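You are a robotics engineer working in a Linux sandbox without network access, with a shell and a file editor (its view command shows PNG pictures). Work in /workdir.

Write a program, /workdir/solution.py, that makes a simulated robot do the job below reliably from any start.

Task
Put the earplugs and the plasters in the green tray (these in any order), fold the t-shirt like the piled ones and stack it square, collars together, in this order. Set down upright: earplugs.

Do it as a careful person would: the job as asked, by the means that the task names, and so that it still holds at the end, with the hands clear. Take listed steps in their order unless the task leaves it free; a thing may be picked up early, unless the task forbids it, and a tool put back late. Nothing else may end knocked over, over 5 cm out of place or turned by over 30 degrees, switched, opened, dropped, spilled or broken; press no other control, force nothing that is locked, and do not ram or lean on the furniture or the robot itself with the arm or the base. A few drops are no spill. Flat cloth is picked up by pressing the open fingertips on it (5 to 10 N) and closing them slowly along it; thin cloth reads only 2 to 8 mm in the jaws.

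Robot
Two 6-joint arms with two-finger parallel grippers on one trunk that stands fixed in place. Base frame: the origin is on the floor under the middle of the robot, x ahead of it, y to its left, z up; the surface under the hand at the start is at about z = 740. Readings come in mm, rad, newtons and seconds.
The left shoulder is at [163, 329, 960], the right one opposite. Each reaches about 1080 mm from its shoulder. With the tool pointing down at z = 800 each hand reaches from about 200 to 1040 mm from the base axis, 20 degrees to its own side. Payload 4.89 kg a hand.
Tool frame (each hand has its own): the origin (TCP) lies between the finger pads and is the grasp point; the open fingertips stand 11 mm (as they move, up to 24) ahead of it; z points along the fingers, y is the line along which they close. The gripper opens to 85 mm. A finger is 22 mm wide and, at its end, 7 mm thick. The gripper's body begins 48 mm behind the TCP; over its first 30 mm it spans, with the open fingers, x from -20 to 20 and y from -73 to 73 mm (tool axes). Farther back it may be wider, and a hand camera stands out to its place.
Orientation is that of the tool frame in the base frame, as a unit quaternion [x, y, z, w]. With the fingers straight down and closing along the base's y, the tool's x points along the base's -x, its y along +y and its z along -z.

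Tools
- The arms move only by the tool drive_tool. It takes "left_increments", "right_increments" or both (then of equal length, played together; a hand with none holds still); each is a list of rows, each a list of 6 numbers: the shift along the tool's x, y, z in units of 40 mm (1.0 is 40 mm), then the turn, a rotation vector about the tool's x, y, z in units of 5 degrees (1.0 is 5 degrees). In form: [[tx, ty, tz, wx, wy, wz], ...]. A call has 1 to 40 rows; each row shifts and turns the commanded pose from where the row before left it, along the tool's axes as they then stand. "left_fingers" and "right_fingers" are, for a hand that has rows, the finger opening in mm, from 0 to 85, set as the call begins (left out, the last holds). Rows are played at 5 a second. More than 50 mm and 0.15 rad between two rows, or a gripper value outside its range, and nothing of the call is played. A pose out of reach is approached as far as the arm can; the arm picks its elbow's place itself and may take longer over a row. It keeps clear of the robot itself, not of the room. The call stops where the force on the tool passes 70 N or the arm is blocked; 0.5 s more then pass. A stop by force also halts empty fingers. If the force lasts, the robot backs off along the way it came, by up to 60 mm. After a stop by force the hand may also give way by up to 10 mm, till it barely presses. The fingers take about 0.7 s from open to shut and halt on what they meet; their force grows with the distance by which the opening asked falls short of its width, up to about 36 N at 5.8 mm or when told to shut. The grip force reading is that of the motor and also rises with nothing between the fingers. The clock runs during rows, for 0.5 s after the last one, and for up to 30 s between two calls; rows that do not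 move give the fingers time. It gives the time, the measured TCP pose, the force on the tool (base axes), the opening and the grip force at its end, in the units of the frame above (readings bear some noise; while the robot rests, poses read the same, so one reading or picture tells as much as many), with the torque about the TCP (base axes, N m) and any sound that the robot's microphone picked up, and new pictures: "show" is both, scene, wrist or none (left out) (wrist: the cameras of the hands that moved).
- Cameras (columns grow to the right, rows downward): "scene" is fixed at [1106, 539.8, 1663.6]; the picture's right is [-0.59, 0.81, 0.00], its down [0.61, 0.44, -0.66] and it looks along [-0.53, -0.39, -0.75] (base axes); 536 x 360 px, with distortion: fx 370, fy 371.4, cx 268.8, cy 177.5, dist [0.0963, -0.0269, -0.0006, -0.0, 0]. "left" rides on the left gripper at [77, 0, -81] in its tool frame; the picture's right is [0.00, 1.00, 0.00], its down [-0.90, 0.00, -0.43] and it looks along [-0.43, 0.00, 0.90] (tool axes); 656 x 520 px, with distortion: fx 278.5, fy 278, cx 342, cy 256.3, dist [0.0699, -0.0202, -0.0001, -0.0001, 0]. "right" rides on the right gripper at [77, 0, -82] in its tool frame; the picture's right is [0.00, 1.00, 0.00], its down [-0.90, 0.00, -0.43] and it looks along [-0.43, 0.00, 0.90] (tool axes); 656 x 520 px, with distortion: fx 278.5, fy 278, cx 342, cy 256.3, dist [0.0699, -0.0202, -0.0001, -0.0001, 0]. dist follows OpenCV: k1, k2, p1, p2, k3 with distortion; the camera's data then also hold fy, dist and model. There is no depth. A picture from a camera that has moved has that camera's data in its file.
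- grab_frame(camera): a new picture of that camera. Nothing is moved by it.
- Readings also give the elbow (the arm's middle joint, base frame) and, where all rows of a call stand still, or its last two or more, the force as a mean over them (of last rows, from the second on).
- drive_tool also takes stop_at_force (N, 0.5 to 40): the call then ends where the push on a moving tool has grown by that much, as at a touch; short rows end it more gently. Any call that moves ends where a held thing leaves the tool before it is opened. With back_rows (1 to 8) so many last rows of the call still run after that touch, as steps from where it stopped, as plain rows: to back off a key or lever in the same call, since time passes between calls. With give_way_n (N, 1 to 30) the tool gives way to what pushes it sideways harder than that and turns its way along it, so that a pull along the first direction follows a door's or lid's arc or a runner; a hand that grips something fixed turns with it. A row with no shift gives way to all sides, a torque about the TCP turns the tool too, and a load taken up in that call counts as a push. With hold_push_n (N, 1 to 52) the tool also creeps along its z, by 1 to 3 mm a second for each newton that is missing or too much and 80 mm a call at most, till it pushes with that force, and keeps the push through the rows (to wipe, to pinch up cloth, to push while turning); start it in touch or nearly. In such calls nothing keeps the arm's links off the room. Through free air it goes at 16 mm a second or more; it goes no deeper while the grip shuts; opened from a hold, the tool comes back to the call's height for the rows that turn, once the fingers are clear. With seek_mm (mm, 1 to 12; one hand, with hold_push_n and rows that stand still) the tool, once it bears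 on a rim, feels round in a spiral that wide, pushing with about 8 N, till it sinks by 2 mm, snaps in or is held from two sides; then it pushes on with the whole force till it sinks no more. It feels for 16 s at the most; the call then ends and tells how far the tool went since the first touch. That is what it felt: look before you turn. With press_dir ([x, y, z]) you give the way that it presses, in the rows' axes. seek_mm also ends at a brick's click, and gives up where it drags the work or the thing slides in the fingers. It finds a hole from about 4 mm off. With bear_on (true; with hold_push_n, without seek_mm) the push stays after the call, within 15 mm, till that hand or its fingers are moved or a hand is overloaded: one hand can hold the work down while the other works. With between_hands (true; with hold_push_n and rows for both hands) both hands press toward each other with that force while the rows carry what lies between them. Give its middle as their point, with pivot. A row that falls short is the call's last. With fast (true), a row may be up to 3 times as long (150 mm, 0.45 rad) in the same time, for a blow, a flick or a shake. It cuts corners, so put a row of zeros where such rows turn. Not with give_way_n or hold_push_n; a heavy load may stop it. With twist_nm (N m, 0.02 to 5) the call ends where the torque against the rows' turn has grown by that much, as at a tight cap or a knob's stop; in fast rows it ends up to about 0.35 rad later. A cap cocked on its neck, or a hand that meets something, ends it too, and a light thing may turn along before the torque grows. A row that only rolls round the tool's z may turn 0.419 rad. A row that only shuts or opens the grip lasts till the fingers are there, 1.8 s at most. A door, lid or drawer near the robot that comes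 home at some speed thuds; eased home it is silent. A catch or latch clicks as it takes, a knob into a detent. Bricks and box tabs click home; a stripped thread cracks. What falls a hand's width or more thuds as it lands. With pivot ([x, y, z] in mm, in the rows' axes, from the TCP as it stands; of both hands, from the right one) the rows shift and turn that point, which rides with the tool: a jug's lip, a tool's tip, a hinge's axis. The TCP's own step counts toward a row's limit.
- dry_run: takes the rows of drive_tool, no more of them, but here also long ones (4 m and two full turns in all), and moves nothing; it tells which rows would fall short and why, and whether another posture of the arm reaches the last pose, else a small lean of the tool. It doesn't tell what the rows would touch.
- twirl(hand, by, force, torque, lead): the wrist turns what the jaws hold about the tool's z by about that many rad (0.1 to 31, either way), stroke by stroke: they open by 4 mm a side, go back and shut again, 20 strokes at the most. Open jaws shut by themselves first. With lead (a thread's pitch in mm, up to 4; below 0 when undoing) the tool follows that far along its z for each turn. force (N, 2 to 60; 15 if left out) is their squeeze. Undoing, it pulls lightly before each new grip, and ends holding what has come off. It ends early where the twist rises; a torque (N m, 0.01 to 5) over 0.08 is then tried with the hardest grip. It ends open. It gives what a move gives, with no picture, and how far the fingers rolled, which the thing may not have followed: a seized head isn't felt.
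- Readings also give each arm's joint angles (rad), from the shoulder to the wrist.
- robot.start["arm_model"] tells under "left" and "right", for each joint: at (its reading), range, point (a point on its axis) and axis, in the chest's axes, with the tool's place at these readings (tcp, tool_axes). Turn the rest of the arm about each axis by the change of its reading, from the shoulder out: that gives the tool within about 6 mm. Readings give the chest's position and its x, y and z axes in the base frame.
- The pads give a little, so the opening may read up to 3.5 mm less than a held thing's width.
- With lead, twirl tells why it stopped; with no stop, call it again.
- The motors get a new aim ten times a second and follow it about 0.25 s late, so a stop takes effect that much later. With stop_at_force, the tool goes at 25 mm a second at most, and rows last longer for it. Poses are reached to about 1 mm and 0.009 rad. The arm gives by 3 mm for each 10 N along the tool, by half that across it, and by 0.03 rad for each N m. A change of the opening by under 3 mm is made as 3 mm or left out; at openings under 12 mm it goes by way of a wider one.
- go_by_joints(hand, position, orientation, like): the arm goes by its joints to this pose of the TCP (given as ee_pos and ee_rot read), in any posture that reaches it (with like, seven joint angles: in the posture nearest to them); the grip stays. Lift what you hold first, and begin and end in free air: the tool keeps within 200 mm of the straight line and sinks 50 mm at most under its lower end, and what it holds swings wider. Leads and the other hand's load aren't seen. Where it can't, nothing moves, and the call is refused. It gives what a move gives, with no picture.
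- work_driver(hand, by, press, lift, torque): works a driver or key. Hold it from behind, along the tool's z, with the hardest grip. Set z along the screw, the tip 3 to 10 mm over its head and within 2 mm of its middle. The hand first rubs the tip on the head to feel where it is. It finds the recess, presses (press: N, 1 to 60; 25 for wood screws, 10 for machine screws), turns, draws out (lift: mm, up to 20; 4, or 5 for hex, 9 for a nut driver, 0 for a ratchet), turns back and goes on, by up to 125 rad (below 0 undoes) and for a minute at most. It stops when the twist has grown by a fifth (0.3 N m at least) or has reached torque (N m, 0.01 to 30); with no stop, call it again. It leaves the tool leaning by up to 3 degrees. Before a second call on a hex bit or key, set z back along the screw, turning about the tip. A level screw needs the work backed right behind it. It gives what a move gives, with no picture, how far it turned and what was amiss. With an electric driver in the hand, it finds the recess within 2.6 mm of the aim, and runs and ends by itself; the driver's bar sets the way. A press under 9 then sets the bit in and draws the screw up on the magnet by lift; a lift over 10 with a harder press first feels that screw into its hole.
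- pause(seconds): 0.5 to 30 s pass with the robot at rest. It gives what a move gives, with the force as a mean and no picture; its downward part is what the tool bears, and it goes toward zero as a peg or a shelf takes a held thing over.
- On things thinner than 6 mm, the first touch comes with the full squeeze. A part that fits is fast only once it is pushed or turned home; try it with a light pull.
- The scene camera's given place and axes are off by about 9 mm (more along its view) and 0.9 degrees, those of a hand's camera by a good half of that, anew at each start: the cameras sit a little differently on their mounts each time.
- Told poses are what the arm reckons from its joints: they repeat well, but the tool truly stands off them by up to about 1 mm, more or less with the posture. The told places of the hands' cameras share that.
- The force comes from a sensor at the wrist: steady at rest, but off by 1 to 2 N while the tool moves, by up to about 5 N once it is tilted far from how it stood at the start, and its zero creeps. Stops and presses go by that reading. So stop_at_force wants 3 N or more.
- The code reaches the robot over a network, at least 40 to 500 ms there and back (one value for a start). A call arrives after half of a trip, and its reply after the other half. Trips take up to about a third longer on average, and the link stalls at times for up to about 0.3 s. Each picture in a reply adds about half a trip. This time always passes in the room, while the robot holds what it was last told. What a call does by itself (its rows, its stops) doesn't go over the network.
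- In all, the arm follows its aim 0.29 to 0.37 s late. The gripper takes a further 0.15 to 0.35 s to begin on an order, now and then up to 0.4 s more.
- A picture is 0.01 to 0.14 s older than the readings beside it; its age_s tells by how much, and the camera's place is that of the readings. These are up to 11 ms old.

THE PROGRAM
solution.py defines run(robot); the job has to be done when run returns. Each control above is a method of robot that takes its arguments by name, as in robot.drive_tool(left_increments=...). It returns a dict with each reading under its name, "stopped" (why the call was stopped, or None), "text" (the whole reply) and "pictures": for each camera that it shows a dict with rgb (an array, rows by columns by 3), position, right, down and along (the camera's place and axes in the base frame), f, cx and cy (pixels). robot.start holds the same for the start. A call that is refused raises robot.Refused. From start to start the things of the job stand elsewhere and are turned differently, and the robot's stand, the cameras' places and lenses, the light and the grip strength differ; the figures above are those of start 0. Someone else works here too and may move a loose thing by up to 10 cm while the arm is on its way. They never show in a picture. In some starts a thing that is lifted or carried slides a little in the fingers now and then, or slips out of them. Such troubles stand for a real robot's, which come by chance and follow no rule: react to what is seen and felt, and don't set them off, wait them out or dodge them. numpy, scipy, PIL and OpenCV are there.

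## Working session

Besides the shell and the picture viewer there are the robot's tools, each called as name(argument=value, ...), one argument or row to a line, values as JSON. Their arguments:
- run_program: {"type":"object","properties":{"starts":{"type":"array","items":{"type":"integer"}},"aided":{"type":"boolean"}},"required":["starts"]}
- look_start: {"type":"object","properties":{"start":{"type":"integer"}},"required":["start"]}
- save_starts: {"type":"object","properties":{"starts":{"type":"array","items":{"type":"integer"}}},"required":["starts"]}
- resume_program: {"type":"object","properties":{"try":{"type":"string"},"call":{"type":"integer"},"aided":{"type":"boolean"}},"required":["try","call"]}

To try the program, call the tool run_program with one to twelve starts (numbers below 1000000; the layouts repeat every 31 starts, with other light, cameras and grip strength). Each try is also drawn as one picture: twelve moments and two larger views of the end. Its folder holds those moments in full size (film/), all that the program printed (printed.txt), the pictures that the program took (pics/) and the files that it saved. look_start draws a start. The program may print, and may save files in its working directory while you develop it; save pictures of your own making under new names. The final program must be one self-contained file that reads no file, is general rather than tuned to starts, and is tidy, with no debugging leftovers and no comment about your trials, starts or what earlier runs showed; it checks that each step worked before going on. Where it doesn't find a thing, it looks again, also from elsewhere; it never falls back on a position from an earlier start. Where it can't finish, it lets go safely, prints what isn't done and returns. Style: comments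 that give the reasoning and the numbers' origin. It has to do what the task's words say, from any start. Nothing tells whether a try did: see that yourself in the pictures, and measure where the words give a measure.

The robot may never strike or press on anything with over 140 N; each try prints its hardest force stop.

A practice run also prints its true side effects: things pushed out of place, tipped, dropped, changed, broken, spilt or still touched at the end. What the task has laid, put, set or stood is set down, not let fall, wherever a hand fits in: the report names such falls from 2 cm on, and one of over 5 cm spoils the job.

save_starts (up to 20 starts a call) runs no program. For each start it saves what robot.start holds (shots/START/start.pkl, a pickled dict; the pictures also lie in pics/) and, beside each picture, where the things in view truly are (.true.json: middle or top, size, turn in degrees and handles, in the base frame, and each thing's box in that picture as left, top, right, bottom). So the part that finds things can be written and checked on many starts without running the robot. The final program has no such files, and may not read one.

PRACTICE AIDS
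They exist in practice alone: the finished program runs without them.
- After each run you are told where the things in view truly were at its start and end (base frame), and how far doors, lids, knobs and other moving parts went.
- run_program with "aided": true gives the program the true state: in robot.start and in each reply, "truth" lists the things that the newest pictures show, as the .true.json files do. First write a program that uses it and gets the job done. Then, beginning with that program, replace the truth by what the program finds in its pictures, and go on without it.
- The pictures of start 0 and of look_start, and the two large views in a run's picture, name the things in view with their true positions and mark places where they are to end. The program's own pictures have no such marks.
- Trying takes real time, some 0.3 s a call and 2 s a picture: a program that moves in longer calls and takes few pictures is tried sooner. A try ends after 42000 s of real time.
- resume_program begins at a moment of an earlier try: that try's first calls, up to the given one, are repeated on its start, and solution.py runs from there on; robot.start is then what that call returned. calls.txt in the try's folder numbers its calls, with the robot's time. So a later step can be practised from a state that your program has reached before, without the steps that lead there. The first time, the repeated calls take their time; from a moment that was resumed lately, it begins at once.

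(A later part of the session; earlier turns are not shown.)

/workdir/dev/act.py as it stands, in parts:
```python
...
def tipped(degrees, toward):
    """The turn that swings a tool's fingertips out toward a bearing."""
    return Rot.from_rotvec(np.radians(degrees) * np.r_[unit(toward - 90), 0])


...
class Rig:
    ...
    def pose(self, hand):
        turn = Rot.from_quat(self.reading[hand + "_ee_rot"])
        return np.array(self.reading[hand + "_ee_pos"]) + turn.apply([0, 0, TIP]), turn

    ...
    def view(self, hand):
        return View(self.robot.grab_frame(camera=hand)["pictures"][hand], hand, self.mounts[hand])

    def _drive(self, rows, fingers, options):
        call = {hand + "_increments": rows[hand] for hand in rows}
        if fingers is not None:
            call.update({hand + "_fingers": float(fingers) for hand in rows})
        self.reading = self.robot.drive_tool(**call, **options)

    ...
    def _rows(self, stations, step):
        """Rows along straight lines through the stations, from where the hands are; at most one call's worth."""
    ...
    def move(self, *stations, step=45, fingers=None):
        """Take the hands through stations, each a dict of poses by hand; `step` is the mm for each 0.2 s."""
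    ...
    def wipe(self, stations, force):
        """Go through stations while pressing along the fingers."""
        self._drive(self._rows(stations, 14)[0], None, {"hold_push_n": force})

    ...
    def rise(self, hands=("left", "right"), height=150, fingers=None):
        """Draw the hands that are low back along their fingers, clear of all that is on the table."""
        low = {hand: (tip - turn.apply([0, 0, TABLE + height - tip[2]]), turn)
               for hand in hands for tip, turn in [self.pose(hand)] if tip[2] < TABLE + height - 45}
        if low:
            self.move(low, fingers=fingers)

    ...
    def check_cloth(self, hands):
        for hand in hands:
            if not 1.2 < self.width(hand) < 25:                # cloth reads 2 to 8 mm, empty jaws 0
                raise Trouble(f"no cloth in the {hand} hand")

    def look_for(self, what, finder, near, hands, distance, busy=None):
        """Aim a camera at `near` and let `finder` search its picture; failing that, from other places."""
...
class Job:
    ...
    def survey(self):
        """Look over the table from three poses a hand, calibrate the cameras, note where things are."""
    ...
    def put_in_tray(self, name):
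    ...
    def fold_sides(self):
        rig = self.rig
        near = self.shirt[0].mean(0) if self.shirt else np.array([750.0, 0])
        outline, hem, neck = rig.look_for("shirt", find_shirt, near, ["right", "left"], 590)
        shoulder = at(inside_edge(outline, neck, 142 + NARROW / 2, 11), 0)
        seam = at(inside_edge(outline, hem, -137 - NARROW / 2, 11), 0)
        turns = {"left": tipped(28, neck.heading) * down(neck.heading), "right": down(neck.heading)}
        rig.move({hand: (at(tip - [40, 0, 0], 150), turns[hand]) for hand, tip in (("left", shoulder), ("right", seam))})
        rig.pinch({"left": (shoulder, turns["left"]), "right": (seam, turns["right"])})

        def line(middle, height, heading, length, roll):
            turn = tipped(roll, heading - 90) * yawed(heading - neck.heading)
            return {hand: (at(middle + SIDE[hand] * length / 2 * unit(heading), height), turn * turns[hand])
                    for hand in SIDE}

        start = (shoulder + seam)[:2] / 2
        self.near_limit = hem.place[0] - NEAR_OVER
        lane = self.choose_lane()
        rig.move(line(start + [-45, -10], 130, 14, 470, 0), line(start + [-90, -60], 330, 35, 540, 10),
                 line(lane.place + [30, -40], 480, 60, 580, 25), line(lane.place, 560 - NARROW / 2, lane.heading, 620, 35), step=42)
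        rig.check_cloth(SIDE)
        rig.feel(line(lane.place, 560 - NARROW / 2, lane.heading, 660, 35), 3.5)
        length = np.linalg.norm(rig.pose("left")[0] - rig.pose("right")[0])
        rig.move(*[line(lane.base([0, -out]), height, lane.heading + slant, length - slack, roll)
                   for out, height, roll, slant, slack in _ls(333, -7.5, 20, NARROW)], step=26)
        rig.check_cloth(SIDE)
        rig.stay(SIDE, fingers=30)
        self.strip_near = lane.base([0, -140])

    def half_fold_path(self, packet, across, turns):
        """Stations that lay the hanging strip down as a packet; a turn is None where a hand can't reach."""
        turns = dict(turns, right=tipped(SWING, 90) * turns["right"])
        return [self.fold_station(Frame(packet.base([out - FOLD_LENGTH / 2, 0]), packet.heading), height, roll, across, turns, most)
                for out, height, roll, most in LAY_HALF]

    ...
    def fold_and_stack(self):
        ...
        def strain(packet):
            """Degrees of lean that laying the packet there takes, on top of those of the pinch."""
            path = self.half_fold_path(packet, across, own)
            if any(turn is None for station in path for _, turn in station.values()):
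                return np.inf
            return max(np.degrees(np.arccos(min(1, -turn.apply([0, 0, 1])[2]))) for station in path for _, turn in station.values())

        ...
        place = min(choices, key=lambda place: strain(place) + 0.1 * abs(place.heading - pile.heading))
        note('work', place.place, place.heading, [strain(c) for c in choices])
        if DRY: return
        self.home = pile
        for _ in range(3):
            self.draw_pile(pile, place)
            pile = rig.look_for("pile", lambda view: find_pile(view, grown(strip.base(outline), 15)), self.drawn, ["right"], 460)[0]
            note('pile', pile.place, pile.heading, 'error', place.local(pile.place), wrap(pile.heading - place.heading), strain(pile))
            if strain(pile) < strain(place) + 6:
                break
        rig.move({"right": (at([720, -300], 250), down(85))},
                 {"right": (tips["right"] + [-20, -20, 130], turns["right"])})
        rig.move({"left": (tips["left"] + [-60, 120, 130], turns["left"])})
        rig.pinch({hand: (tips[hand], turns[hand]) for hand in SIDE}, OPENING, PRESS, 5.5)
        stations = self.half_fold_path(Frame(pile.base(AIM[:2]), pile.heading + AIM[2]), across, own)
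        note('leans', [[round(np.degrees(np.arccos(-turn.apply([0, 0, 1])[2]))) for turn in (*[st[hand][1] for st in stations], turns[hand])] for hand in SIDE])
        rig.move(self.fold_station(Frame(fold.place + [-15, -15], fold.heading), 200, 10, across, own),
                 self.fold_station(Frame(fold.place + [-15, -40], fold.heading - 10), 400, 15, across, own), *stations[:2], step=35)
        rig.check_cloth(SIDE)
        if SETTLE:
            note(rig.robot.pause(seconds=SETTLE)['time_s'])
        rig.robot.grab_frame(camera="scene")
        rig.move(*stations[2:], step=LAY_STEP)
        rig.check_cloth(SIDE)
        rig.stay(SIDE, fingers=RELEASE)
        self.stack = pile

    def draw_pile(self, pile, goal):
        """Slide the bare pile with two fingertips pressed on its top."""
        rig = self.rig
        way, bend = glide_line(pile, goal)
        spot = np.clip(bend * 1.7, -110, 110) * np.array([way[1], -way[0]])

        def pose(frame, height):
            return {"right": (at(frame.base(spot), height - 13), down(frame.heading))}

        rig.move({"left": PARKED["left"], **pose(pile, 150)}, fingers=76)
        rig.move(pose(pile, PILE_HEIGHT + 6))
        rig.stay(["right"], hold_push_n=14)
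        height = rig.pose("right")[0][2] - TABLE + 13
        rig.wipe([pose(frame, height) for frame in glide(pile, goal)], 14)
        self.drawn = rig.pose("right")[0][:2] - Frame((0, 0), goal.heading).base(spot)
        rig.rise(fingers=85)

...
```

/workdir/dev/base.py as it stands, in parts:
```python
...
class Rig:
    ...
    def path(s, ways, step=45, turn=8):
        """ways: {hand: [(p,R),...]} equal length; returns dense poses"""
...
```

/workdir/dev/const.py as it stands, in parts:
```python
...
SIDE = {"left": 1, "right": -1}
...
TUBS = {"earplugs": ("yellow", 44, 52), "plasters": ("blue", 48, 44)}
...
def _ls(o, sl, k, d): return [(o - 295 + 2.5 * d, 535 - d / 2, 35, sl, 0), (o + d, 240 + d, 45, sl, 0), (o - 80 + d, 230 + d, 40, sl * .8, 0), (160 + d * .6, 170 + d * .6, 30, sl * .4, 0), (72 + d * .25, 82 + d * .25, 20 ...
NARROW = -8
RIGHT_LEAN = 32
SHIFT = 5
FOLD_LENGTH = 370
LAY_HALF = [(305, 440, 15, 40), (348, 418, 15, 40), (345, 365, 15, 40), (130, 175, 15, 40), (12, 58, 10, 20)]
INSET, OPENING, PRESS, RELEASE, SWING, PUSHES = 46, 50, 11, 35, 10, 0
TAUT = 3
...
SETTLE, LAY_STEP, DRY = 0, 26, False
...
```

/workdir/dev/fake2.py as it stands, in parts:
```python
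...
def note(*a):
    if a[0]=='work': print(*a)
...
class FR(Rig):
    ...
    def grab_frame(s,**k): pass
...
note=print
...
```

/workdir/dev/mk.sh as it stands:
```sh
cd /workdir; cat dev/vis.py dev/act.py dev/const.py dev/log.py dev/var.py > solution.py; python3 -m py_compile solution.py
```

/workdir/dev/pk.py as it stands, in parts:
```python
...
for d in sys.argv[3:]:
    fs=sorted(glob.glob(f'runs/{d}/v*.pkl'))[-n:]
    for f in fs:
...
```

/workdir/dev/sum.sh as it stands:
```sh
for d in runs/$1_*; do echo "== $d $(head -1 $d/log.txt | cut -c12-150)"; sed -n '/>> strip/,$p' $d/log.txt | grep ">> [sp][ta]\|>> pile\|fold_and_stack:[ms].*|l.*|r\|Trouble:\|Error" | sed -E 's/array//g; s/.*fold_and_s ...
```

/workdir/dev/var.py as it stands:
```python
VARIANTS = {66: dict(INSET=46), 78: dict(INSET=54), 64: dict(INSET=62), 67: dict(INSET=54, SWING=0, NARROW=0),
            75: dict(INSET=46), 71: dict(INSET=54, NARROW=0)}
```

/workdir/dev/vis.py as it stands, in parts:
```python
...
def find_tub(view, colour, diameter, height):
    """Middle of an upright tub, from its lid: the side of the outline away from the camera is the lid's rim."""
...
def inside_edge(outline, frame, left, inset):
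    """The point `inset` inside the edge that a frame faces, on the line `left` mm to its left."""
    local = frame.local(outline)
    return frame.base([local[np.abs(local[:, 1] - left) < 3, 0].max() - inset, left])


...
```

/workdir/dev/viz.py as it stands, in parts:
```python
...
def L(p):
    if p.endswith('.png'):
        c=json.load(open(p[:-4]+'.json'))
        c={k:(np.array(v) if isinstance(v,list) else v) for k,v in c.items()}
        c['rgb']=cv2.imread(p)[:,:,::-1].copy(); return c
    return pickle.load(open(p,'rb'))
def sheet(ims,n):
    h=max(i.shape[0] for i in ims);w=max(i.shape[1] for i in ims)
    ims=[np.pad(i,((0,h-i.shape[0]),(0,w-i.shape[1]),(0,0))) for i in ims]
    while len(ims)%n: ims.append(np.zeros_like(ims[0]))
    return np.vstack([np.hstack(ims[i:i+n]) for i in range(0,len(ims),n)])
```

View /workdir/v/a.png

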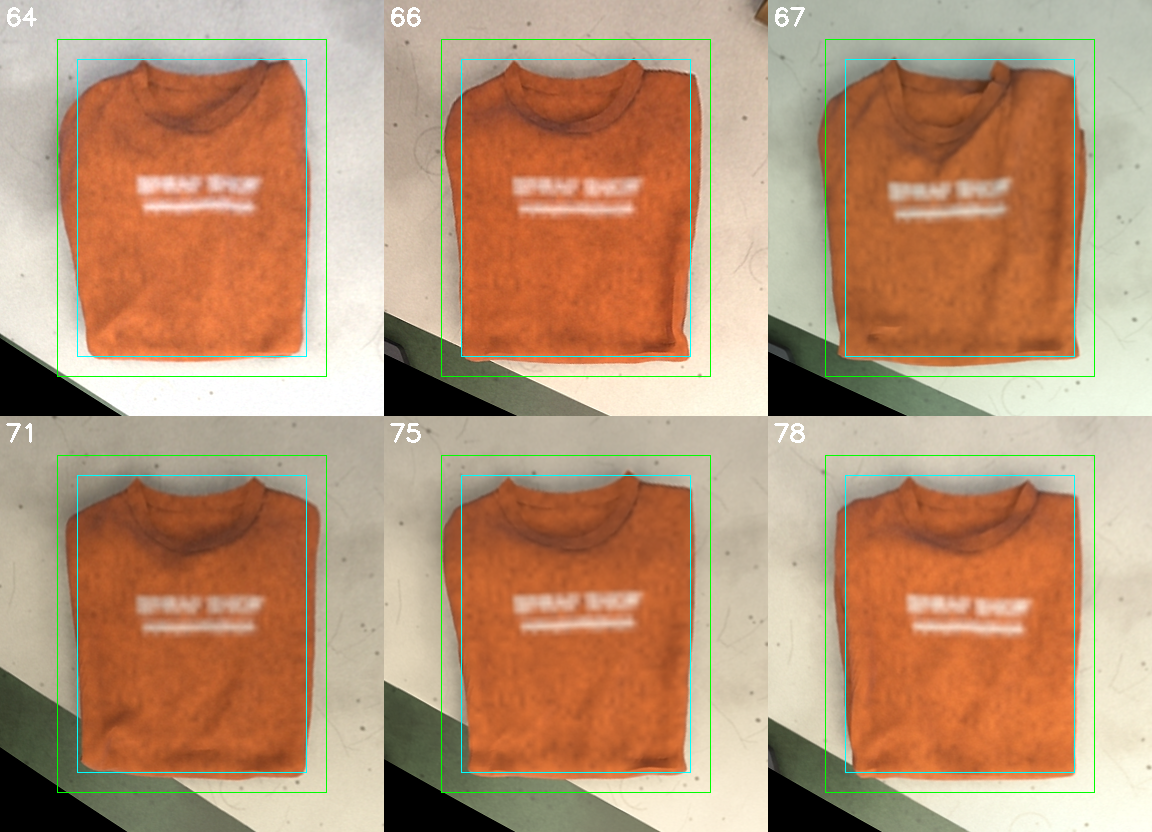

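```bash
cd /workdir; for s in 64 67; do grep "draw_pile\|fold_sides" runs/018_start$s/log.txt | cut -c1-190; done; grep -h "draw_pile:wipe" runs/01[678]*/log.txt | cut -c1-150; grep -n "held thing" runs/018_start67/calls.txt | cut -c1-400
```

```text
#36 t74 r225 fold_sides:move |l [855,149,888] F[0,0,1] w85.2 |r [435,52,888] F[0,0,-1] w85.2  
#37 t76 r237 fold_sides:move |l [897,152,750] F[0,0,2] w45.2 |r [475,53,745] F[0,0,0] w45.2  
#38 t77 r269 fold_sides:stay |l [899,152,748] F[0,0,2] w45.2 |r [475,53,741] F[0,0,2] w45.2  
#39 t83 r499 fold_sides:stay |l [901,151,747] F[-2,0,8] w2.0 |r [475,53,743] F[1,1,6] w4.0  
#40 t88 r646 fold_sides:move |l [621,477,1303] F[-1,0,1] w2.0 |r [546,-137,1301] F[2,4,1] w4.0  
#41 t90 r696 fold_sides:feel |l [620,497,1304] F[-1,-2,1] w2.0 |r [539,-156,1304] F[2,5,2] w4.0  
#42 t99 r917 fold_sides:move |l [635,486,759] F[0,0,1] w2.0 |r [556,-148,758] F[1,2,1] w4.0  
#43 t100 r963 fold_sides:stay |l [635,485,759] F[0,1,2] w30.0 |r [557,-147,758] F[1,1,1] w30.0  
#47 t109 r1008 draw_pile:move |l [481,561,1070] F[0,0,1] w76.4 |r [715,-629,876] F[0,0,0] w76.0  
#48 t110 r1011 draw_pile:move |r [714,-630,772] F[0,0,0] w76.0  
#49 t111 r1016 draw_pile:stay |r [714,-631,766] F[-2,1,10] w77.6  
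#50 t113 r1022 draw_pile:wipe |r [722,-622,767] F[1,0,5] w76.8 stopped in row 3 (right hand): the held thing left the tool; the commanded pose is now the [('stopped in row 3 (right hand)', '
#51 t114 r1027 draw_pile:move |r [720,-621,888] F[0,0,-1] w85.2  
#56 t121 r1043 draw_pile:move |l [480,561,1070] F[0,0,0] w76.4 |r [724,-627,878] F[0,0,0] w76.4  
#57 t123 r1046 draw_pile:move |r [724,-626,771] F[0,0,0] w76.4  
#58 t124 r1049 draw_pile:stay |r [724,-626,765] F[1,0,12] w78.4  
#59 t128 r1075 draw_pile:wipe |r [775,-438,765] F[-1,-6,14] w78.8  
#60 t130 r1083 draw_pile:move |r [773,-436,884] F[0,0,0] w85.2  
#36 t83 r248 fold_sides:move |l [905,103,889] F[1,0,0] w85.1 |r [484,5,891] F[0,0,0] w85.1  
#37 t86 r282 fold_sides:move |l [945,102,750] F[1,0,0] w45.2 |r [523,4,744] F[0,0,0] w45.2  
#38 t87 r317 fold_sides:stay |l [948,102,745] F[0,0,3] w45.6 |r [523,4,741] F[0,0,2] w45.2  
#39 t91 r445 fold_sides:stay |l [950,102,747] F[0,0,8] w3.6 |r [523,4,743] F[-1,0,7] w3.6  
#40 t96 r622 fold_sides:move |l [680,479,1294] F[2,-1,-1] w3.6 |r [602,-135,1297] F[0,1,-1] w3.6  
#41 t99 r698 fold_sides:feel |l [678,496,1301] F[1,-4,-1] w3.6 |r [598,-156,1301] F[1,4,-1] w3.6 stopped in row 6 (right hand): the force on the tool changed by as much as was asked; the  [(
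#42 t108 r956 fold_sides:move |l [695,486,757] F[2,-1,0] w3.6 |r [614,-150,758] F[0,1,0] w3.6  
#43 t110 r1011 fold_sides:stay |l [695,486,758] F[2,-1,0] w30.4 |r [613,-151,758] F[0,0,0] w29.6  
#47 t119 r1050 draw_pile:move |l [479,561,1070] F[0,0,0] w76.0 |r [746,-632,876] F[0,0,0] w76.4  
#48 t121 r1054 draw_pile:move |r [745,-634,772] F[0,0,0] w76.4  
#49 t123 r1061 draw_pile:stay |r [746,-634,768] F[-4,1,14] w69.2  
#50 t124 r1070 draw_pile:wipe |r [746,-624,767] F[1,2,7] w75.6 stopped in row 3 (right hand): the held thing left the tool; the commanded pose is now the [('stopped in row 3 (right hand)', '
#51 t126 r1076 draw_pile:move |r [745,-624,887] F[0,0,0] w85.1  
#54 t132 r1093 draw_pile:move |l [479,560,1070] F[0,0,0] w76.0 |r [743,-627,878] F[0,0,0] w76.4  
#55 t133 r1098 draw_pile:move |r [743,-626,772] F[0,0,1] w76.4  
#56 t135 r1106 draw_pile:stay |r [743,-626,766] F[-3,1,11] w76.4  
#57 t137 r1118 draw_pile:wipe |r [746,-605,769] F[1,2,8] w67.6 stopped in row 4 (right hand): the held thing left the tool; the commanded pose is now the [('stopped in row 4 (right hand)', '
#58 t139 r1127 draw_pile:move |r [745,-604,886] F[0,0,0] w85.1  
#61 t145 r1147 draw_pile:move |l [479,561,1070] F[0,0,0] w76.0 |r [750,-607,877] F[0,0,0] w76.0  
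#62 t146 r1152 draw_pile:move |r [750,-607,772] F[-1,0,0] w76.0  
#63 t148 r1157 draw_pile:stay |r [750,-607,765] F[-2,0,11] w77.5  
#64 t153 r1189 draw_pile:wipe |r [733,-395,765] F[1,-5,13] w77.5  
#65 t155 r1201 draw_pile:move |r [731,-392,883] F[0,0,0] w85.1  
#56 t131 r1138 draw_pile:wipe |r [703,-463,765] F[5,-5,15] w78.5  
#50 t117 r1020 draw_pile:wipe |r [766,-561,765] F[-3,-4,14] w78.4  
#50 t105 r947 draw_pile:wipe |r [572,-442,765] F[4,5,13] w77.8  
#50 t129 r1027 draw_pile:wipe |r [772,-476,764] F[1,-6,13] w78.8  
#52 t119 r1003 draw_pile:wipe |r [720,-423,765] F[6,-4,15] w78.4  
#50 t116 r1015 draw_pile:wipe |r [756,-441,764] F[4,-5,13] w79.2  
#53 t120 r1025 draw_pile:wipe |r [839,-655,769] F[0,0,0] w72.0 stopped in row 3 (right hand): the held thing left the tool; the commanded pose is now 
#50 t121 r999 draw_pile:wipe |r [761,-581,765] F[-3,-6,14] w78.8  
#57 t133 r1050 draw_pile:wipe |r [775,-535,765] F[-2,-6,13] w79.2  
#64 t144 r1099 draw_pile:wipe |r [658,-527,765] F[-3,-2,13] w78.0  
#50 t108 r952 draw_pile:wipe |r [557,-526,765] F[1,6,15] w76.7  
#50 t130 r1080 draw_pile:wipe |r [772,-486,764] F[1,-6,14] w78.5  
#57 t145 r1136 draw_pile:wipe |r [767,-471,764] F[2,-6,13] w78.1  
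#52 t120 r934 draw_pile:wipe |r [721,-429,765] F[5,-4,13] w78.4  
#50 t110 r1031 draw_pile:wipe |r [753,-453,764] F[4,-6,14] w79.5  
#57 t120 r1076 draw_pile:wipe |r [727,-429,765] F[6,-3,12] w78.3  
#50 t113 r1022 draw_pile:wipe |r [722,-622,767] F[1,0,5] w76.8 stopped in row 3 (right hand): the held thing left the tool; the commanded pose is now 
#59 t128 r1075 draw_pile:wipe |r [775,-438,765] F[-1,-6,14] w78.8  
#50 t108 r1015 draw_pile:wipe |r [773,-385,765] F[2,-6,13] w76.7  
#50 t124 r1070 draw_pile:wipe |r [746,-624,767] F[1,2,7] w75.6 stopped in row 3 (right hand): the held thing left the tool; the commanded pose is now 
#57 t137 r1118 draw_pile:wipe |r [746,-605,769] F[1,2,8] w67.6 stopped in row 4 (right hand): the held thing left the tool; the commanded pose is now 
#64 t153 r1189 draw_pile:wipe |r [733,-395,765] F[1,-5,13] w77.5  
#52 t124 r1050 draw_pile:wipe |r [717,-424,764] F[4,-5,13] w78.4  
#52 t122 r1068 draw_pile:wipe |r [726,-390,765] F[5,-6,15] w78.8  
#50 t114 r1015 draw_pile:wipe |r [756,-369,764] F[2,-7,13] w79.2  
```

```bash
cd /workdir; python3 - <<'E'
import re
p='/workdir/dev/act.py'; s=open(p).read()
s=s.replace("inside_edge(outline, neck, 142 + NARROW / 2, 11)","inside_edge(outline, neck, 138 + NARROW / 2, 11)").replace("_ls(333, -7.5, 20, NARROW)","_ls(335, -7.2, 20, NARROW)")
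s=s.replace('''turns = dict(turns, right=tipped(SWING, 90) * turns["right"])''','''turns = {"right": tipped(SWING, 90) * turns["right"], "left": tipped(LSWING, -90) * turns["left"]}''')
s=s.replace('''*stations[:2], step=35)
        rig.check_cloth(SIDE)
        if SETTLE:
            note(rig.robot.pause(seconds=SETTLE)['time_s'])
        rig.robot.grab_frame(camera="scene")
        rig.move(*stations[2:], step=LAY_STEP)
''','''*stations[:5 if FAST else 2], step=48 if FAST else 35)
        rig.check_cloth(SIDE)
        if not FAST:
            rig.robot.grab_frame(camera="scene")
            rig.move(*stations[2:], step=LAY_STEP)
''')
s=s.replace('''        self._drive(self._rows(stations, 14)[0], None, {"hold_push_n": force})''','''        self._drive(self._rows(stations, 14)[0], 78, {"hold_push_n": force})''')
s=s.replace("**pose(pile, 150)}, fingers=76)","**pose(pile, 150)}, fingers=72)")
s=s.replace("            if strain(pile) < strain(place) + 6:\n","            if strain(pile) < strain(place) + 9:\n")
open(p,'w').write(s)
p='/workdir/dev/const.py'; s=open(p).read()
s=s.replace("NARROW = -8","NARROW = -14\nLSWING, FAST = 8, False").replace("SHIFT = 5","SHIFT = 2").replace("= 46, 50, 11, 35, 10, 0","= 52, 50, 11, 35, 10, 0")
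open(p,'w').write(s)
open('/workdir/dev/var.py','w').write('''VARIANTS = {66: dict(), 78: dict(FAST=True), 64: dict(OPENING=80), 67: dict(OPENING=80, INSET=42, FAST=True),
            75: dict(INSET=42, SWING=24, LSWING=16), 71: dict(OPENING=65, INSET=46, TAUT=8, FAST=True)}
''')
E
sh dev/mk.sh; python3 dev/fake2.py | tail -22
```

```text
l [ 480.  560. 1070.] lean 0 [('left', -36)] | r [ 891. -622.  877.] lean 0 [('right', 20)] | 
r [ 891. -622.  772.] lean 0 [('right', 20)] | 
r [ 862. -557.  772.] lean 0 [('right', 24)] | 
r [ 824. -496.  772.] lean 0 [('right', 29)] | 
r [ 777. -441.  772.] lean 0 [('right', 34)] | 
r [ 723. -394.  772.] lean 0 [('right', 39)] | 
pile [ 665. -470.] 30.0 error [0. 0.] 0.0 47.856599434796124
r [ 720. -300.  990.] lean 0 [('right', 86)] | 
r [895.  58. 874.] lean 26 [('right', 150)] | 
l [689. 220. 874.] lean 38 [('left', -2)] | 
l [749. 100. 811.] lean 38 [('left', 7)] | r [915.  78. 809.] lean 26 [('right', 149)] | 
l [749. 100. 781.] lean 38 [('left', 7)] | r [915.  78. 779.] lean 26 [('right', 149)] | 
l [749. 100. 756.] lean 38 [('left', 7)] | r [915.  78. 754.] lean 26 [('right', 149)] | 
leans [[48, 48, 48, 48, 47, 38], [22, 22, 22, 22, 19, 26]]
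l [731.  85. 940.] lean 39 [('left', 6)] | r [903.  63. 940.] lean 28 [('right', 148)] | 
l [ 734.   75. 1140.] lean 40 [('left', -6)] | r [ 900.   23. 1140.] lean 33 [('right', 140)] | 
l [ 726. -336. 1180.] lean 48 [('left', -25)] | r [ 813. -487. 1180.] lean 22 [('right', 133)] | 
l [ 764. -315. 1158.] lean 48 [('left', -27)] | r [ 851. -466. 1158.] lean 22 [('right', 131)] | 
l [ 761. -316. 1105.] lean 48 [('left', -26)] | r [ 848. -467. 1105.] lean 22 [('right', 131)] | 
l [ 575. -424.  915.] lean 48 [('left', -16)] | r [ 662. -575.  915.] lean 22 [('right', 146)] | 
l [ 473. -483.  798.] lean 47 [('left', -8)] | r [ 560. -634.  798.] lean 19 [('right', 157)] | 
packet
```

run_program(
  starts=[66,78,64,67,75,71],
  aided=true,
)

```text
start 66: the program ran to its end; ended at 158 s after 67 calls; force stops 0; side effects: wj pile was pushed out of place; picture: runs/019_start66/film.png
truly, at the start (base frame, mm): earplugs middle [723.0, 398.0, 766.0], turned -102.0 degrees; green tray top [548.0, 410.0, 744.0], turned -90.0 degrees; plasters middle [672.0, -244.0, 762.0], turned -67.0 degrees; orange t-shirt middle [757.0, 71.0, 750.0], its own corners (two of the hem, then the upper outer ends) [[500.0, 256.0, 742.0], [524.0, -218.0, 750.0], [897.0, -243.0, 743.0], [821.0, 438.0, 766.0]], the middle of its top edge [985.0, 114.0, 742.0], 70% lying open; green tray middle [548.0, 410.0, 755.0], turned -90.0 degrees
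truly, at the end (base frame, mm): earplugs middle [549.0, 443.0, 770.0], turned -132.0 degrees; green tray top [548.0, 410.0, 744.0], turned -90.0 degrees; plasters middle [549.0, 378.0, 766.0], turned -67.0 degrees; orange t-shirt middle [651.0, -425.0, 794.0], its own corners (two of the hem, then the upper outer ends) [[728.0, -289.0, 783.0], [797.0, -427.0, 789.0], [717.0, -397.0, 792.0], [755.0, -391.0, 797.0]], the middle of its top edge [826.0, -359.0, 781.0], 29% lying open; folded orange t-shirt middle [668.0, -423.0, 769.0], turned -66.0 degrees; folded orange t-shirt middle [671.0, -437.0, 749.0], turned -70.0 degrees; green tray middle [548.0, 410.0, 755.0], turned -90.0 degrees

start 78: the program ran to its end; ended at 153 s after 65 calls; force stops 0; side effects: wj pile was pushed out of place; picture: runs/019_start78/film.png
truly, at the start (base frame, mm): earplugs middle [730.0, 231.0, 766.0], turned -102.0 degrees; green tray top [548.0, 210.0, 744.0], turned -90.0 degrees; plasters middle [651.0, -438.0, 762.0], turned -94.0 degrees; orange t-shirt middle [757.0, -129.0, 750.0], its own corners (two of the hem, then the upper outer ends) [[500.0, 56.0, 742.0], [524.0, -418.0, 750.0], [897.0, -443.0, 743.0], [821.0, 238.0, 766.0]], the middle of its top edge [985.0, -86.0, 742.0], 70% lying open; green tray middle [548.0, 210.0, 755.0], turned -90.0 degrees; folded orange t-shirt middle [717.0, -645.0, 769.0], turned -96.0 degrees; folded orange t-shirt middle [721.0, -659.0, 749.0], turned -98.0 degrees
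truly, at the end (base frame, mm): earplugs middle [547.0, 243.0, 770.0], turned -132.0 degrees; green tray top [548.0, 210.0, 744.0], turned -90.0 degrees; plasters middle [548.0, 175.0, 766.0], turned -98.0 degrees; orange t-shirt middle [651.0, -428.0, 791.0], its own corners (two of the hem, then the upper outer ends) [[736.0, -283.0, 784.0], [786.0, -430.0, 790.0], [741.0, -400.0, 784.0], [746.0, -387.0, 796.0]], the middle of its top edge [820.0, -357.0, 781.0], 30% lying open; folded orange t-shirt middle [667.0, -425.0, 769.0], turned -66.0 degrees; folded orange t-shirt middle [671.0, -440.0, 749.0], turned -68.0 degrees

start 64: the program ran to its end; ended at 169 s after 69 calls; force stops 0; side effects: wj pile was pushed out of place; picture: runs/019_start64/film.png
truly, at the start (base frame, mm): earplugs middle [642.0, 412.0, 766.0], turned 82.0 degrees; green tray top [498.0, 310.0, 744.0], turned -90.0 degrees; plasters middle [718.0, -364.0, 762.0], turned -105.0 degrees; orange t-shirt middle [707.0, -29.0, 750.0], its own corners (two of the hem, then the upper outer ends) [[450.0, 156.0, 742.0], [474.0, -318.0, 750.0], [847.0, -343.0, 743.0], [771.0, 338.0, 766.0]], the middle of its top edge [935.0, 14.0, 742.0], 70% lying open; green tray middle [498.0, 310.0, 755.0], turned -90.0 degrees; folded orange t-shirt middle [621.0, -567.0, 769.0], turned -93.0 degrees
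truly, at the end (base frame, mm): earplugs middle [498.0, 346.0, 770.0], turned 81.0 degrees; green tray top [498.0, 310.0, 744.0], turned -90.0 degrees; plasters middle [499.0, 275.0, 766.0], turned -89.0 degrees; orange t-shirt middle [644.0, -443.0, 794.0], its own corners (two of the hem, then the upper outer ends) [[722.0, -275.0, 782.0], [777.0, -442.0, 783.0], [721.0, -405.0, 786.0], [743.0, -424.0, 799.0]], the middle of its top edge [812.0, -362.0, 781.0], 28% lying open; folded orange t-shirt middle [666.0, -444.0, 769.0], turned -66.0 degrees; folded orange t-shirt middle [670.0, -459.0, 749.0], turned -69.0 degrees; green tray middle [498.0, 310.0, 755.0], turned -90.0 degrees

start 67: the program ran to its end; ended at 192 s after 72 calls; force stops 0; side effects: wj pile was pushed out of place; picture: runs/019_start67/film.png
truly, at the start (base frame, mm): earplugs middle [698.0, 370.0, 766.0], turned 35.0 degrees; green tray top [548.0, 260.0, 744.0], turned -90.0 degrees; plasters middle [684.0, -399.0, 762.0], turned -60.0 degrees; orange t-shirt middle [757.0, -79.0, 750.0], its own corners (two of the hem, then the upper outer ends) [[500.0, 106.0, 742.0], [524.0, -368.0, 750.0], [897.0, -393.0, 743.0], [821.0, 288.0, 766.0]], the middle of its top edge [985.0, -36.0, 742.0], 70% lying open; green tray middle [548.0, 260.0, 755.0], turned -90.0 degrees; folded orange t-shirt middle [674.0, -624.0, 769.0], turned -86.0 degrees; folded orange t-shirt middle [679.0, -627.0, 749.0], turned -88.0 degrees
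truly, at the end (base frame, mm): earplugs middle [549.0, 293.0, 770.0], turned 35.0 degrees; green tray top [548.0, 260.0, 744.0], turned -90.0 degrees; plasters middle [549.0, 226.0, 766.0], turned -60.0 degrees; orange t-shirt middle [648.0, -419.0, 792.0], its own corners (two of the hem, then the upper outer ends) [[721.0, -244.0, 784.0], [781.0, -409.0, 791.0], [749.0, -396.0, 787.0], [746.0, -363.0, 788.0]], the middle of its top edge [813.0, -340.0, 781.0], 32% lying open; folded orange t-shirt middle [662.0, -420.0, 769.0], turned -63.0 degrees; folded orange t-shirt middle [665.0, -434.0, 749.0], turned -66.0 degrees

start 75: the program ran to its end; ended at 176 s after 71 calls; force stops 0; side effects: wj pile was pushed out of place; picture: runs/019_start75/film.png
truly, at the start (base frame, mm): earplugs middle [752.0, 236.0, 766.0], turned 102.0 degrees; green tray top [598.0, 210.0, 744.0], turned -90.0 degrees; plasters middle [718.0, -451.0, 762.0], turned -99.0 degrees; orange t-shirt middle [807.0, -129.0, 750.0], its own corners (two of the hem, then the upper outer ends) [[550.0, 56.0, 742.0], [574.0, -418.0, 750.0], [947.0, -443.0, 743.0], [871.0, 238.0, 766.0]], the middle of its top edge [1035.0, -86.0, 742.0], 70% lying open; green tray middle [598.0, 210.0, 755.0], turned -90.0 degrees
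truly, at the end (base frame, mm): earplugs middle [598.0, 245.0, 770.0], turned 102.0 degrees; green tray top [598.0, 210.0, 744.0], turned -90.0 degrees; plasters middle [597.0, 176.0, 766.0], turned -101.0 degrees; orange t-shirt middle [655.0, -462.0, 793.0], its own corners (two of the hem, then the upper outer ends) [[752.0, -306.0, 788.0], [770.0, -479.0, 784.0], [758.0, -435.0, 786.0], [742.0, -416.0, 783.0]], the middle of its top edge [824.0, -395.0, 781.0], 31% lying open; folded orange t-shirt middle [674.0, -464.0, 769.0], turned -68.0 degrees; folded orange t-shirt middle [680.0, -477.0, 749.0], turned -71.0 degrees

start 71: the program ran to its end; ended at 170 s after 69 calls; force stops 0; side effects: wj pile was pushed out of place; picture: runs/019_start71/film.png
truly, at the start (base frame, mm): earplugs middle [746.0, 255.0, 766.0], turned -167.0 degrees; green tray top [598.0, 210.0, 744.0], turned -90.0 degrees; plasters middle [733.0, -465.0, 762.0], turned -51.0 degrees; orange t-shirt middle [807.0, -129.0, 750.0], its own corners (two of the hem, then the upper outer ends) [[550.0, 56.0, 742.0], [574.0, -417.0, 750.0], [947.0, -443.0, 743.0], [871.0, 239.0, 766.0]], the middle of its top edge [1035.0, -86.0, 742.0], 70% lying open; green tray middle [598.0, 210.0, 755.0], turned -90.0 degrees; folded orange t-shirt middle [790.0, -702.0, 769.0], turned -80.0 degrees; folded orange t-shirt middle [795.0, -700.0, 749.0], turned -82.0 degrees
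truly, at the end (base frame, mm): earplugs middle [598.0, 246.0, 770.0], turned -168.0 degrees; green tray top [598.0, 210.0, 744.0], turned -90.0 degrees; plasters middle [599.0, 175.0, 766.0], turned -52.0 degrees; orange t-shirt middle [648.0, -468.0, 791.0], its own corners (two of the hem, then the upper outer ends) [[753.0, -330.0, 782.0], [789.0, -466.0, 788.0], [754.0, -443.0, 790.0], [736.0, -460.0, 799.0]], the middle of its top edge [804.0, -373.0, 781.0], 30% lying open; folded orange t-shirt middle [670.0, -465.0, 769.0], turned -65.0 degrees; folded orange t-shirt middle [674.0, -479.0, 749.0], turned -67.0 degrees
```

```bash
cd /workdir; python3 dev/pk2.py 019; sh dev/sum.sh 019; grep -h "draw_pile:wipe" runs/019*/log.txt | cut -c1-150
```

```text
== runs/019_start64 {'OPENING': 80}
>> strip [762.9 499.9] 82.8 len 687.2 edges [([-124.,  132.]), ([-128.,  129.]), ([-129.,  126.]), ([-132.,  131.]), ([-127.,  136.])] mark [-170.7   -4.3] 88.4 >> pile [ 669.7 -440.3] 23.2 error [ -2.2 -15.9] -1.8 51.7 w80.0w80.4 w80.0w80.4 w2.0w7.6 w4.8w6.8 w5.2w6.8 w35.2w34.8 >> packet 
== runs/019_start66 {}
>> strip [798. 505.] 83.4 len 683.9 edges [([-124.,  137.]), ([-131.,  129.]), ([-135.,  127.]), ([-130.,  129.]), ([-127.,  138.])] mark [-167.8    2.8] 89.4 >> pile [ 670.8 -421.5] 23.2 error [  0.4 -12.9] -1.8 47.9 w50.4w50.0 w50.4w50.0 w7.6w6.8 w6.8w6.1 w6.8w6.1 w34.9w35.3 >> packet 
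== runs/019_start67 {'OPENING': 80, 'INSET': 42, 'FAST': True}
>> strip [817.5 503.8] 83.0 len 687.5 edges [([-128.,  138.]), ([-133.,  133.]), ([-139.,  134.]), ([-137.,  135.]), ([-132.,  140.])] mark [-171.3    6.3] 90.2 >> pile [ 677.3 -625.5] 2.2 error [ -79.9 -200.6] -22.8 inf >> pile [ 667.  -417.1] 26.6 error [-1.2 -7.3] 1.6 47.9 w80.4w80.4 w80.4w80.4 w8.0w6.8 w7.2w6.5 w35.1w35.5 >> packet 
== runs/019_start71 {'OPENING': 65, 'INSET': 46, 'TAUT': 8, 'FAST': True}
>> strip [870.8 449.8] 83.0 len 686.9 edges [([-124.,  134.]), ([-128.,  128.]), ([-132.,  125.]), ([-130.,  127.]), ([-123.,  137.])] mark [-170.6    3.1] 89.1 >> pile [ 675.3 -461.9] 24.0 error [  3.4 -14.7] -1.0 53.7 w65.2w65.2 w65.2w65.2 w5.2w8.0 w8.0w6.8 w34.8w34.8 >> packet 
== runs/019_start75 {'INSET': 42, 'SWING': 24, 'LSWING': 16}
>> strip [872.2 455.9] 82.5 len 690.9 edges [([-127.,  143.]), ([-135.,  134.]), ([-136.,  130.]), ([-134.,  131.]), ([-126.,  136.])] mark [-171.8   11.3] 91.0 >> pile [ 679.  -460.7] 21.8 error [  6.4 -14.8] -3.2 55.4 w50.3w50.3 w50.3w50.3 w6.3w5.2 w4.4w4.8 w4.4w4.8 w35.5w34.8 >> packet 
== runs/019_start78 {'FAST': True}
>> strip [829.9 504.4] 82.8 len 687.6 edges [([-125.,  140.]), ([-135.,  133.]), ([-133.,  127.]), ([-130.,  130.]), ([-127.,  137.])] mark [-171.5    1.3] 90.1 >> pile [ 671.2 -422.1] 22.9 error [  0.5 -13.5] -2.1 47.9 w50.4w50.1 w50.4w50.1 w6.9w7.2 w6.3w7.2 w35.1w35.1 >> packet 
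#50 t120 r995 draw_pile:wipe |r [778,-430,764] F[-2,-7,14] w81.2  
#50 t112 r1043 draw_pile:wipe |r [773,-384,764] F[1,-5,15] w79.9  
#50 t125 r1005 draw_pile:wipe |r [747,-634,766] F[-1,0,2] w78.5 stopped in row 1 (right hand): the held thing left the tool; the commanded pose is now
#57 t144 r1059 draw_pile:wipe |r [734,-395,763] F[1,-8,14] w80.4  
#52 t122 r1068 draw_pile:wipe |r [701,-430,764] F[3,-4,14] w80.4  
#52 t123 r1017 draw_pile:wipe |r [722,-396,764] F[4,-4,14] w80.3  
#50 t112 r1010 draw_pile:wipe |r [742,-370,763] F[3,-6,13] w81.3  
```

View /workdir/v/a.png

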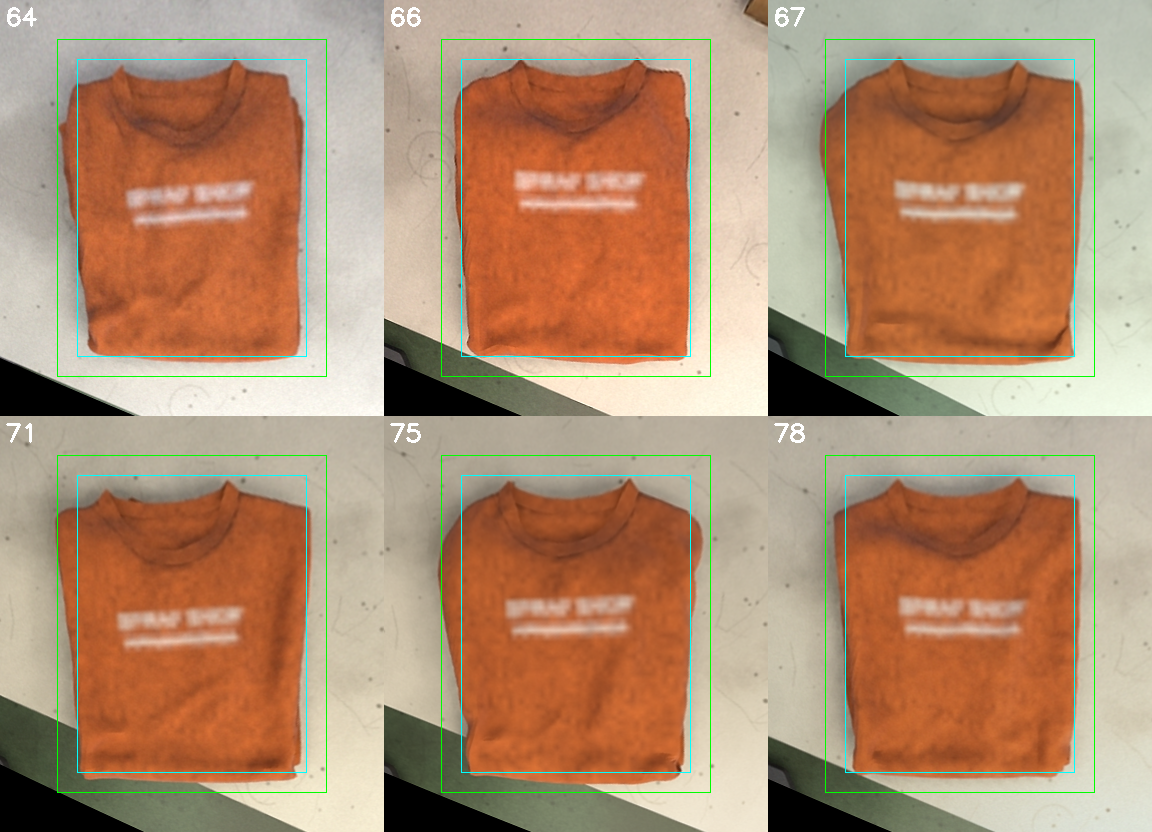

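```bash
cd /workdir; ls runs | tail -8; grep -l "held thing\|no cloth\|FAILED\|Trouble" runs/*/log.txt | head -50; for f in runs/0{08,09,10,11,12,13,14}*/log.txt; do grep -H "held thing\|no cloth" $f | cut -c1-210; done
```

```text
018_start75
018_start78
019_start64
019_start66
019_start67
019_start71
019_start75
019_start78
runs/009_start31/log.txt
runs/009_start34/log.txt
runs/009_start40/log.txt
runs/009_start42/log.txt
runs/009_start43/log.txt
runs/009_start44/log.txt
runs/009_start48/log.txt
runs/009_start52/log.txt
runs/009_start55/log.txt
runs/009_start56/log.txt
runs/009_start58/log.txt
runs/009_start60/log.txt
runs/010_start31/log.txt
runs/010_start48/log.txt
runs/011_start31/log.txt
runs/011_start40/log.txt
runs/011_start44/log.txt
runs/011_start48/log.txt
runs/011_start52/log.txt
runs/011_start55/log.txt
runs/011_start58/log.txt
runs/011_start60/log.txt
runs/012_start63/log.txt
runs/013_start64/log.txt
runs/013_start66/log.txt
runs/013_start75/log.txt
runs/015_start63/log.txt
runs/015_start64/log.txt
runs/015_start66/log.txt
runs/015_start67/log.txt
runs/015_start68/log.txt
runs/015_start75/log.txt
runs/015_start78/log.txt
runs/017_start62/log.txt
runs/018_start64/log.txt
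runs/018_start67/log.txt
runs/019_start67/log.txt
runs/011_start44/log.txt:    raise Trouble(f"no cloth in the {hand} hand")
runs/011_start44/log.txt:<run_path>.Trouble: no cloth in the right hand
runs/011_start48/log.txt:    raise Trouble(f"no cloth in the {hand} hand")
runs/011_start48/log.txt:<run_path>.Trouble: no cloth in the left hand
runs/011_start52/log.txt:#19 t33 r166 put_in_tray:move |l [547,414,810] F[0,0,0] w0.0 stopped in row 6 (left hand): the held thing left the tool; the commanded pose is now the  [('stopped in row 6 (left hand)',
runs/011_start52/log.txt:<run_path>.Trouble: stopped in row 6 (left hand): the held thing left the tool; the commanded pose is now the measured one
runs/011_start58/log.txt:#51 t124 r3316 fold_in_half:move |l [679,-11,888] F[1,-2,-1] w0.0 |r [926,-44,889] F[-2,1,-1] w3.3 stopped in row 5 (left hand): the held thing left the tool; the commanded pose is now 
runs/011_start58/log.txt:<run_path>.Trouble: stopped in row 5 (left hand): the held thing left the tool; the commanded pose is now the measured one
runs/011_start60/log.txt:    raise Trouble(f"no cloth in the {hand} hand")
runs/011_start60/log.txt:<run_path>.Trouble: no cloth in the right hand
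runs/013_start66/log.txt:#52 t114 r943 draw_pile:move |r [588,-513,842] F[0,0,-1] w85.0 stopped in row 3 (right hand): the held thing left the tool; the commanded pose is now the [('stopped in row 3 (right hand
runs/013_start66/log.txt:<run_path>.Trouble: stopped in row 3 (right hand): the held thing left the tool; the commanded pose is now the measured one
runs/013_start75/log.txt:#52 t118 r924 draw_pile:move |r [758,-475,852] F[0,0,0] w85.1 stopped in row 3 (right hand): the held thing left the tool; the commanded pose is now the [('stopped in row 3 (right hand)
runs/013_start75/log.txt:<run_path>.Trouble: stopped in row 3 (right hand): the held thing left the tool; the commanded pose is now the measured one
```

```bash
cd /workdir; python3 - <<'E'
import sys; sys.path.insert(0,'dev')
from viz import *
ims=[]
for d in ['019_start66','019_start71']:
    fs=sorted(glob.glob(f'runs/{d}/v*.pkl'))
    for f in fs[7:11]:
        c=L(f); im=c['rgb'][:,:,::-1][20:380,150:530].copy(); cv2.putText(im,f[-14:],(5,25),0,.6,(255,0,255),2); ims.append(im)
f=sorted(glob.glob('runs/011_start52/film/*.png'))[-1]; im=cv2.imread(f); print(im.shape)
cv2.imwrite('v/b.png',np.vstack([sheet(ims,4),np.pad(im,((0,0),(0,1520-im.shape[1]),(0,0)))]))
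E
cut -c1-200 runs/011_start52/log.txt | sed -n '12,24p'
```

```text
(400, 640, 3)
#11 view right
>> pile [ 663.7 -527.3] -12.1 tray (array([499.8, 361.2]), 90.20914408564568) {'earplugs': array([643.8, 447.5]), 'plasters': array([ 661.9, -286.2])}
#12 t20 r102 put_in_tray:move |l [645,447,845] F[0,0,0] w85.3  
#13 view left
#14 t22 r112 put_in_tray:move |l [644,450,815] F[1,0,0] w66.4  
#15 t25 r125 put_in_tray:feel |l [644,450,764] F[0,0,0] w66.4  
#16 t28 r136 put_in_tray:stay |l [644,450,764] F[0,0,0] w43.5  
#17 t31 r155 look_for:move |r [526,71,1219] F[0,0,-1] w85.3  
#18 view right
#19 t33 r166 put_in_tray:move |l [547,414,810] F[0,0,0] w0.0 stopped in row 6 (left hand): the held thing left the tool; the commanded pose is now the  [('stopped in row 6 (left hand)', 'the held thin
Traceback (most recent call last):
  File "solution.py", line 758, in run
    try: _run0(robot)
```

View /workdir/v/b.png

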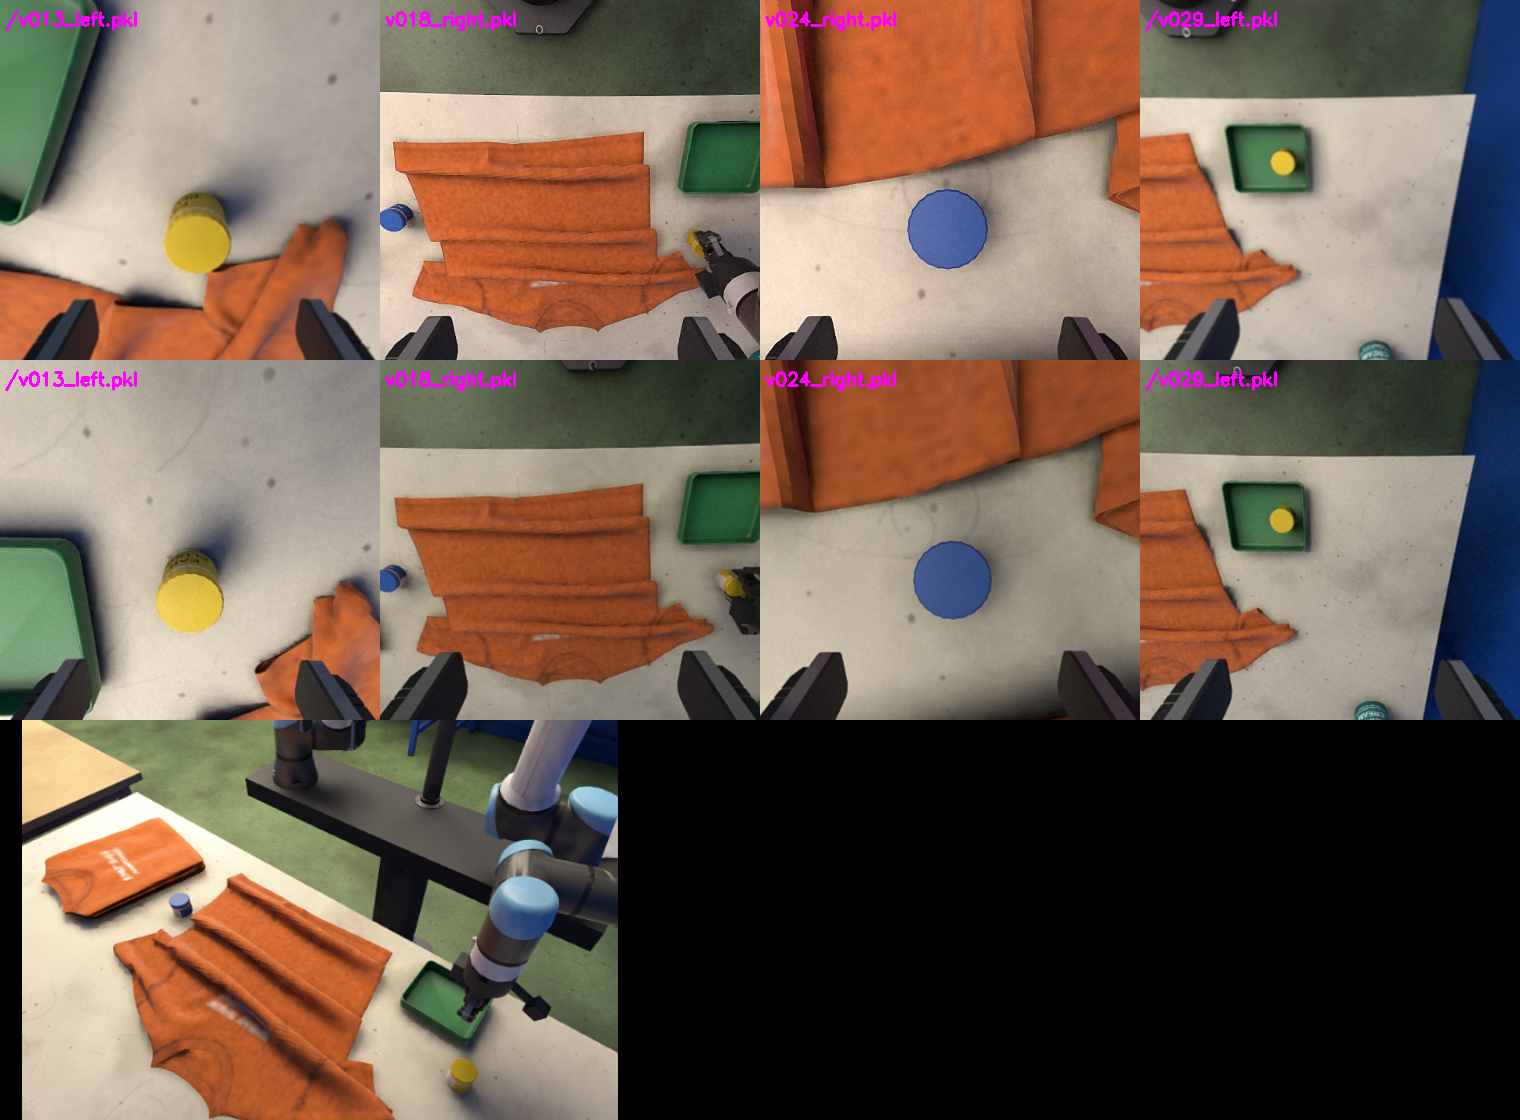

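```bash
cd /workdir; cp dev/act.py dev/act_019.py; cp dev/const.py dev/const_019.py; cat > dev/var.py <<'E'
VARIANTS = {}
def _run0(robot):
    job = Job(robot); rig = job.rig
    job.survey()
    note('found', job.tray, job.tubs, job.pile and job.pile[0].place, bool(job.shirt))
    for name in TUBS:
        for k in range(4):
            try:
                job.put_in_tray(name)
                h = "left" if name == "earplugs" else "right"
                note('after', name, find_tub(rig.view(h), *TUBS[name]), job.tray)
                break
            except Trouble as t:
                note('TROUBLE', name, t); print('TROUBLE', name, str(t)[:60])
                rig.rise(fingers=85)
                job.tubs[name] = rig.look_for(name, lambda view: find_tub(view, *TUBS[name]), job.tubs[name], ["left" if job.tubs[name][1] > 0 else "right"], 350)
                note('truth', [t for t in robot.grab_frame(camera='scene').get('truth') if t['name'] == name])
E
sh dev/mk.sh
```

```text
(no output)
```

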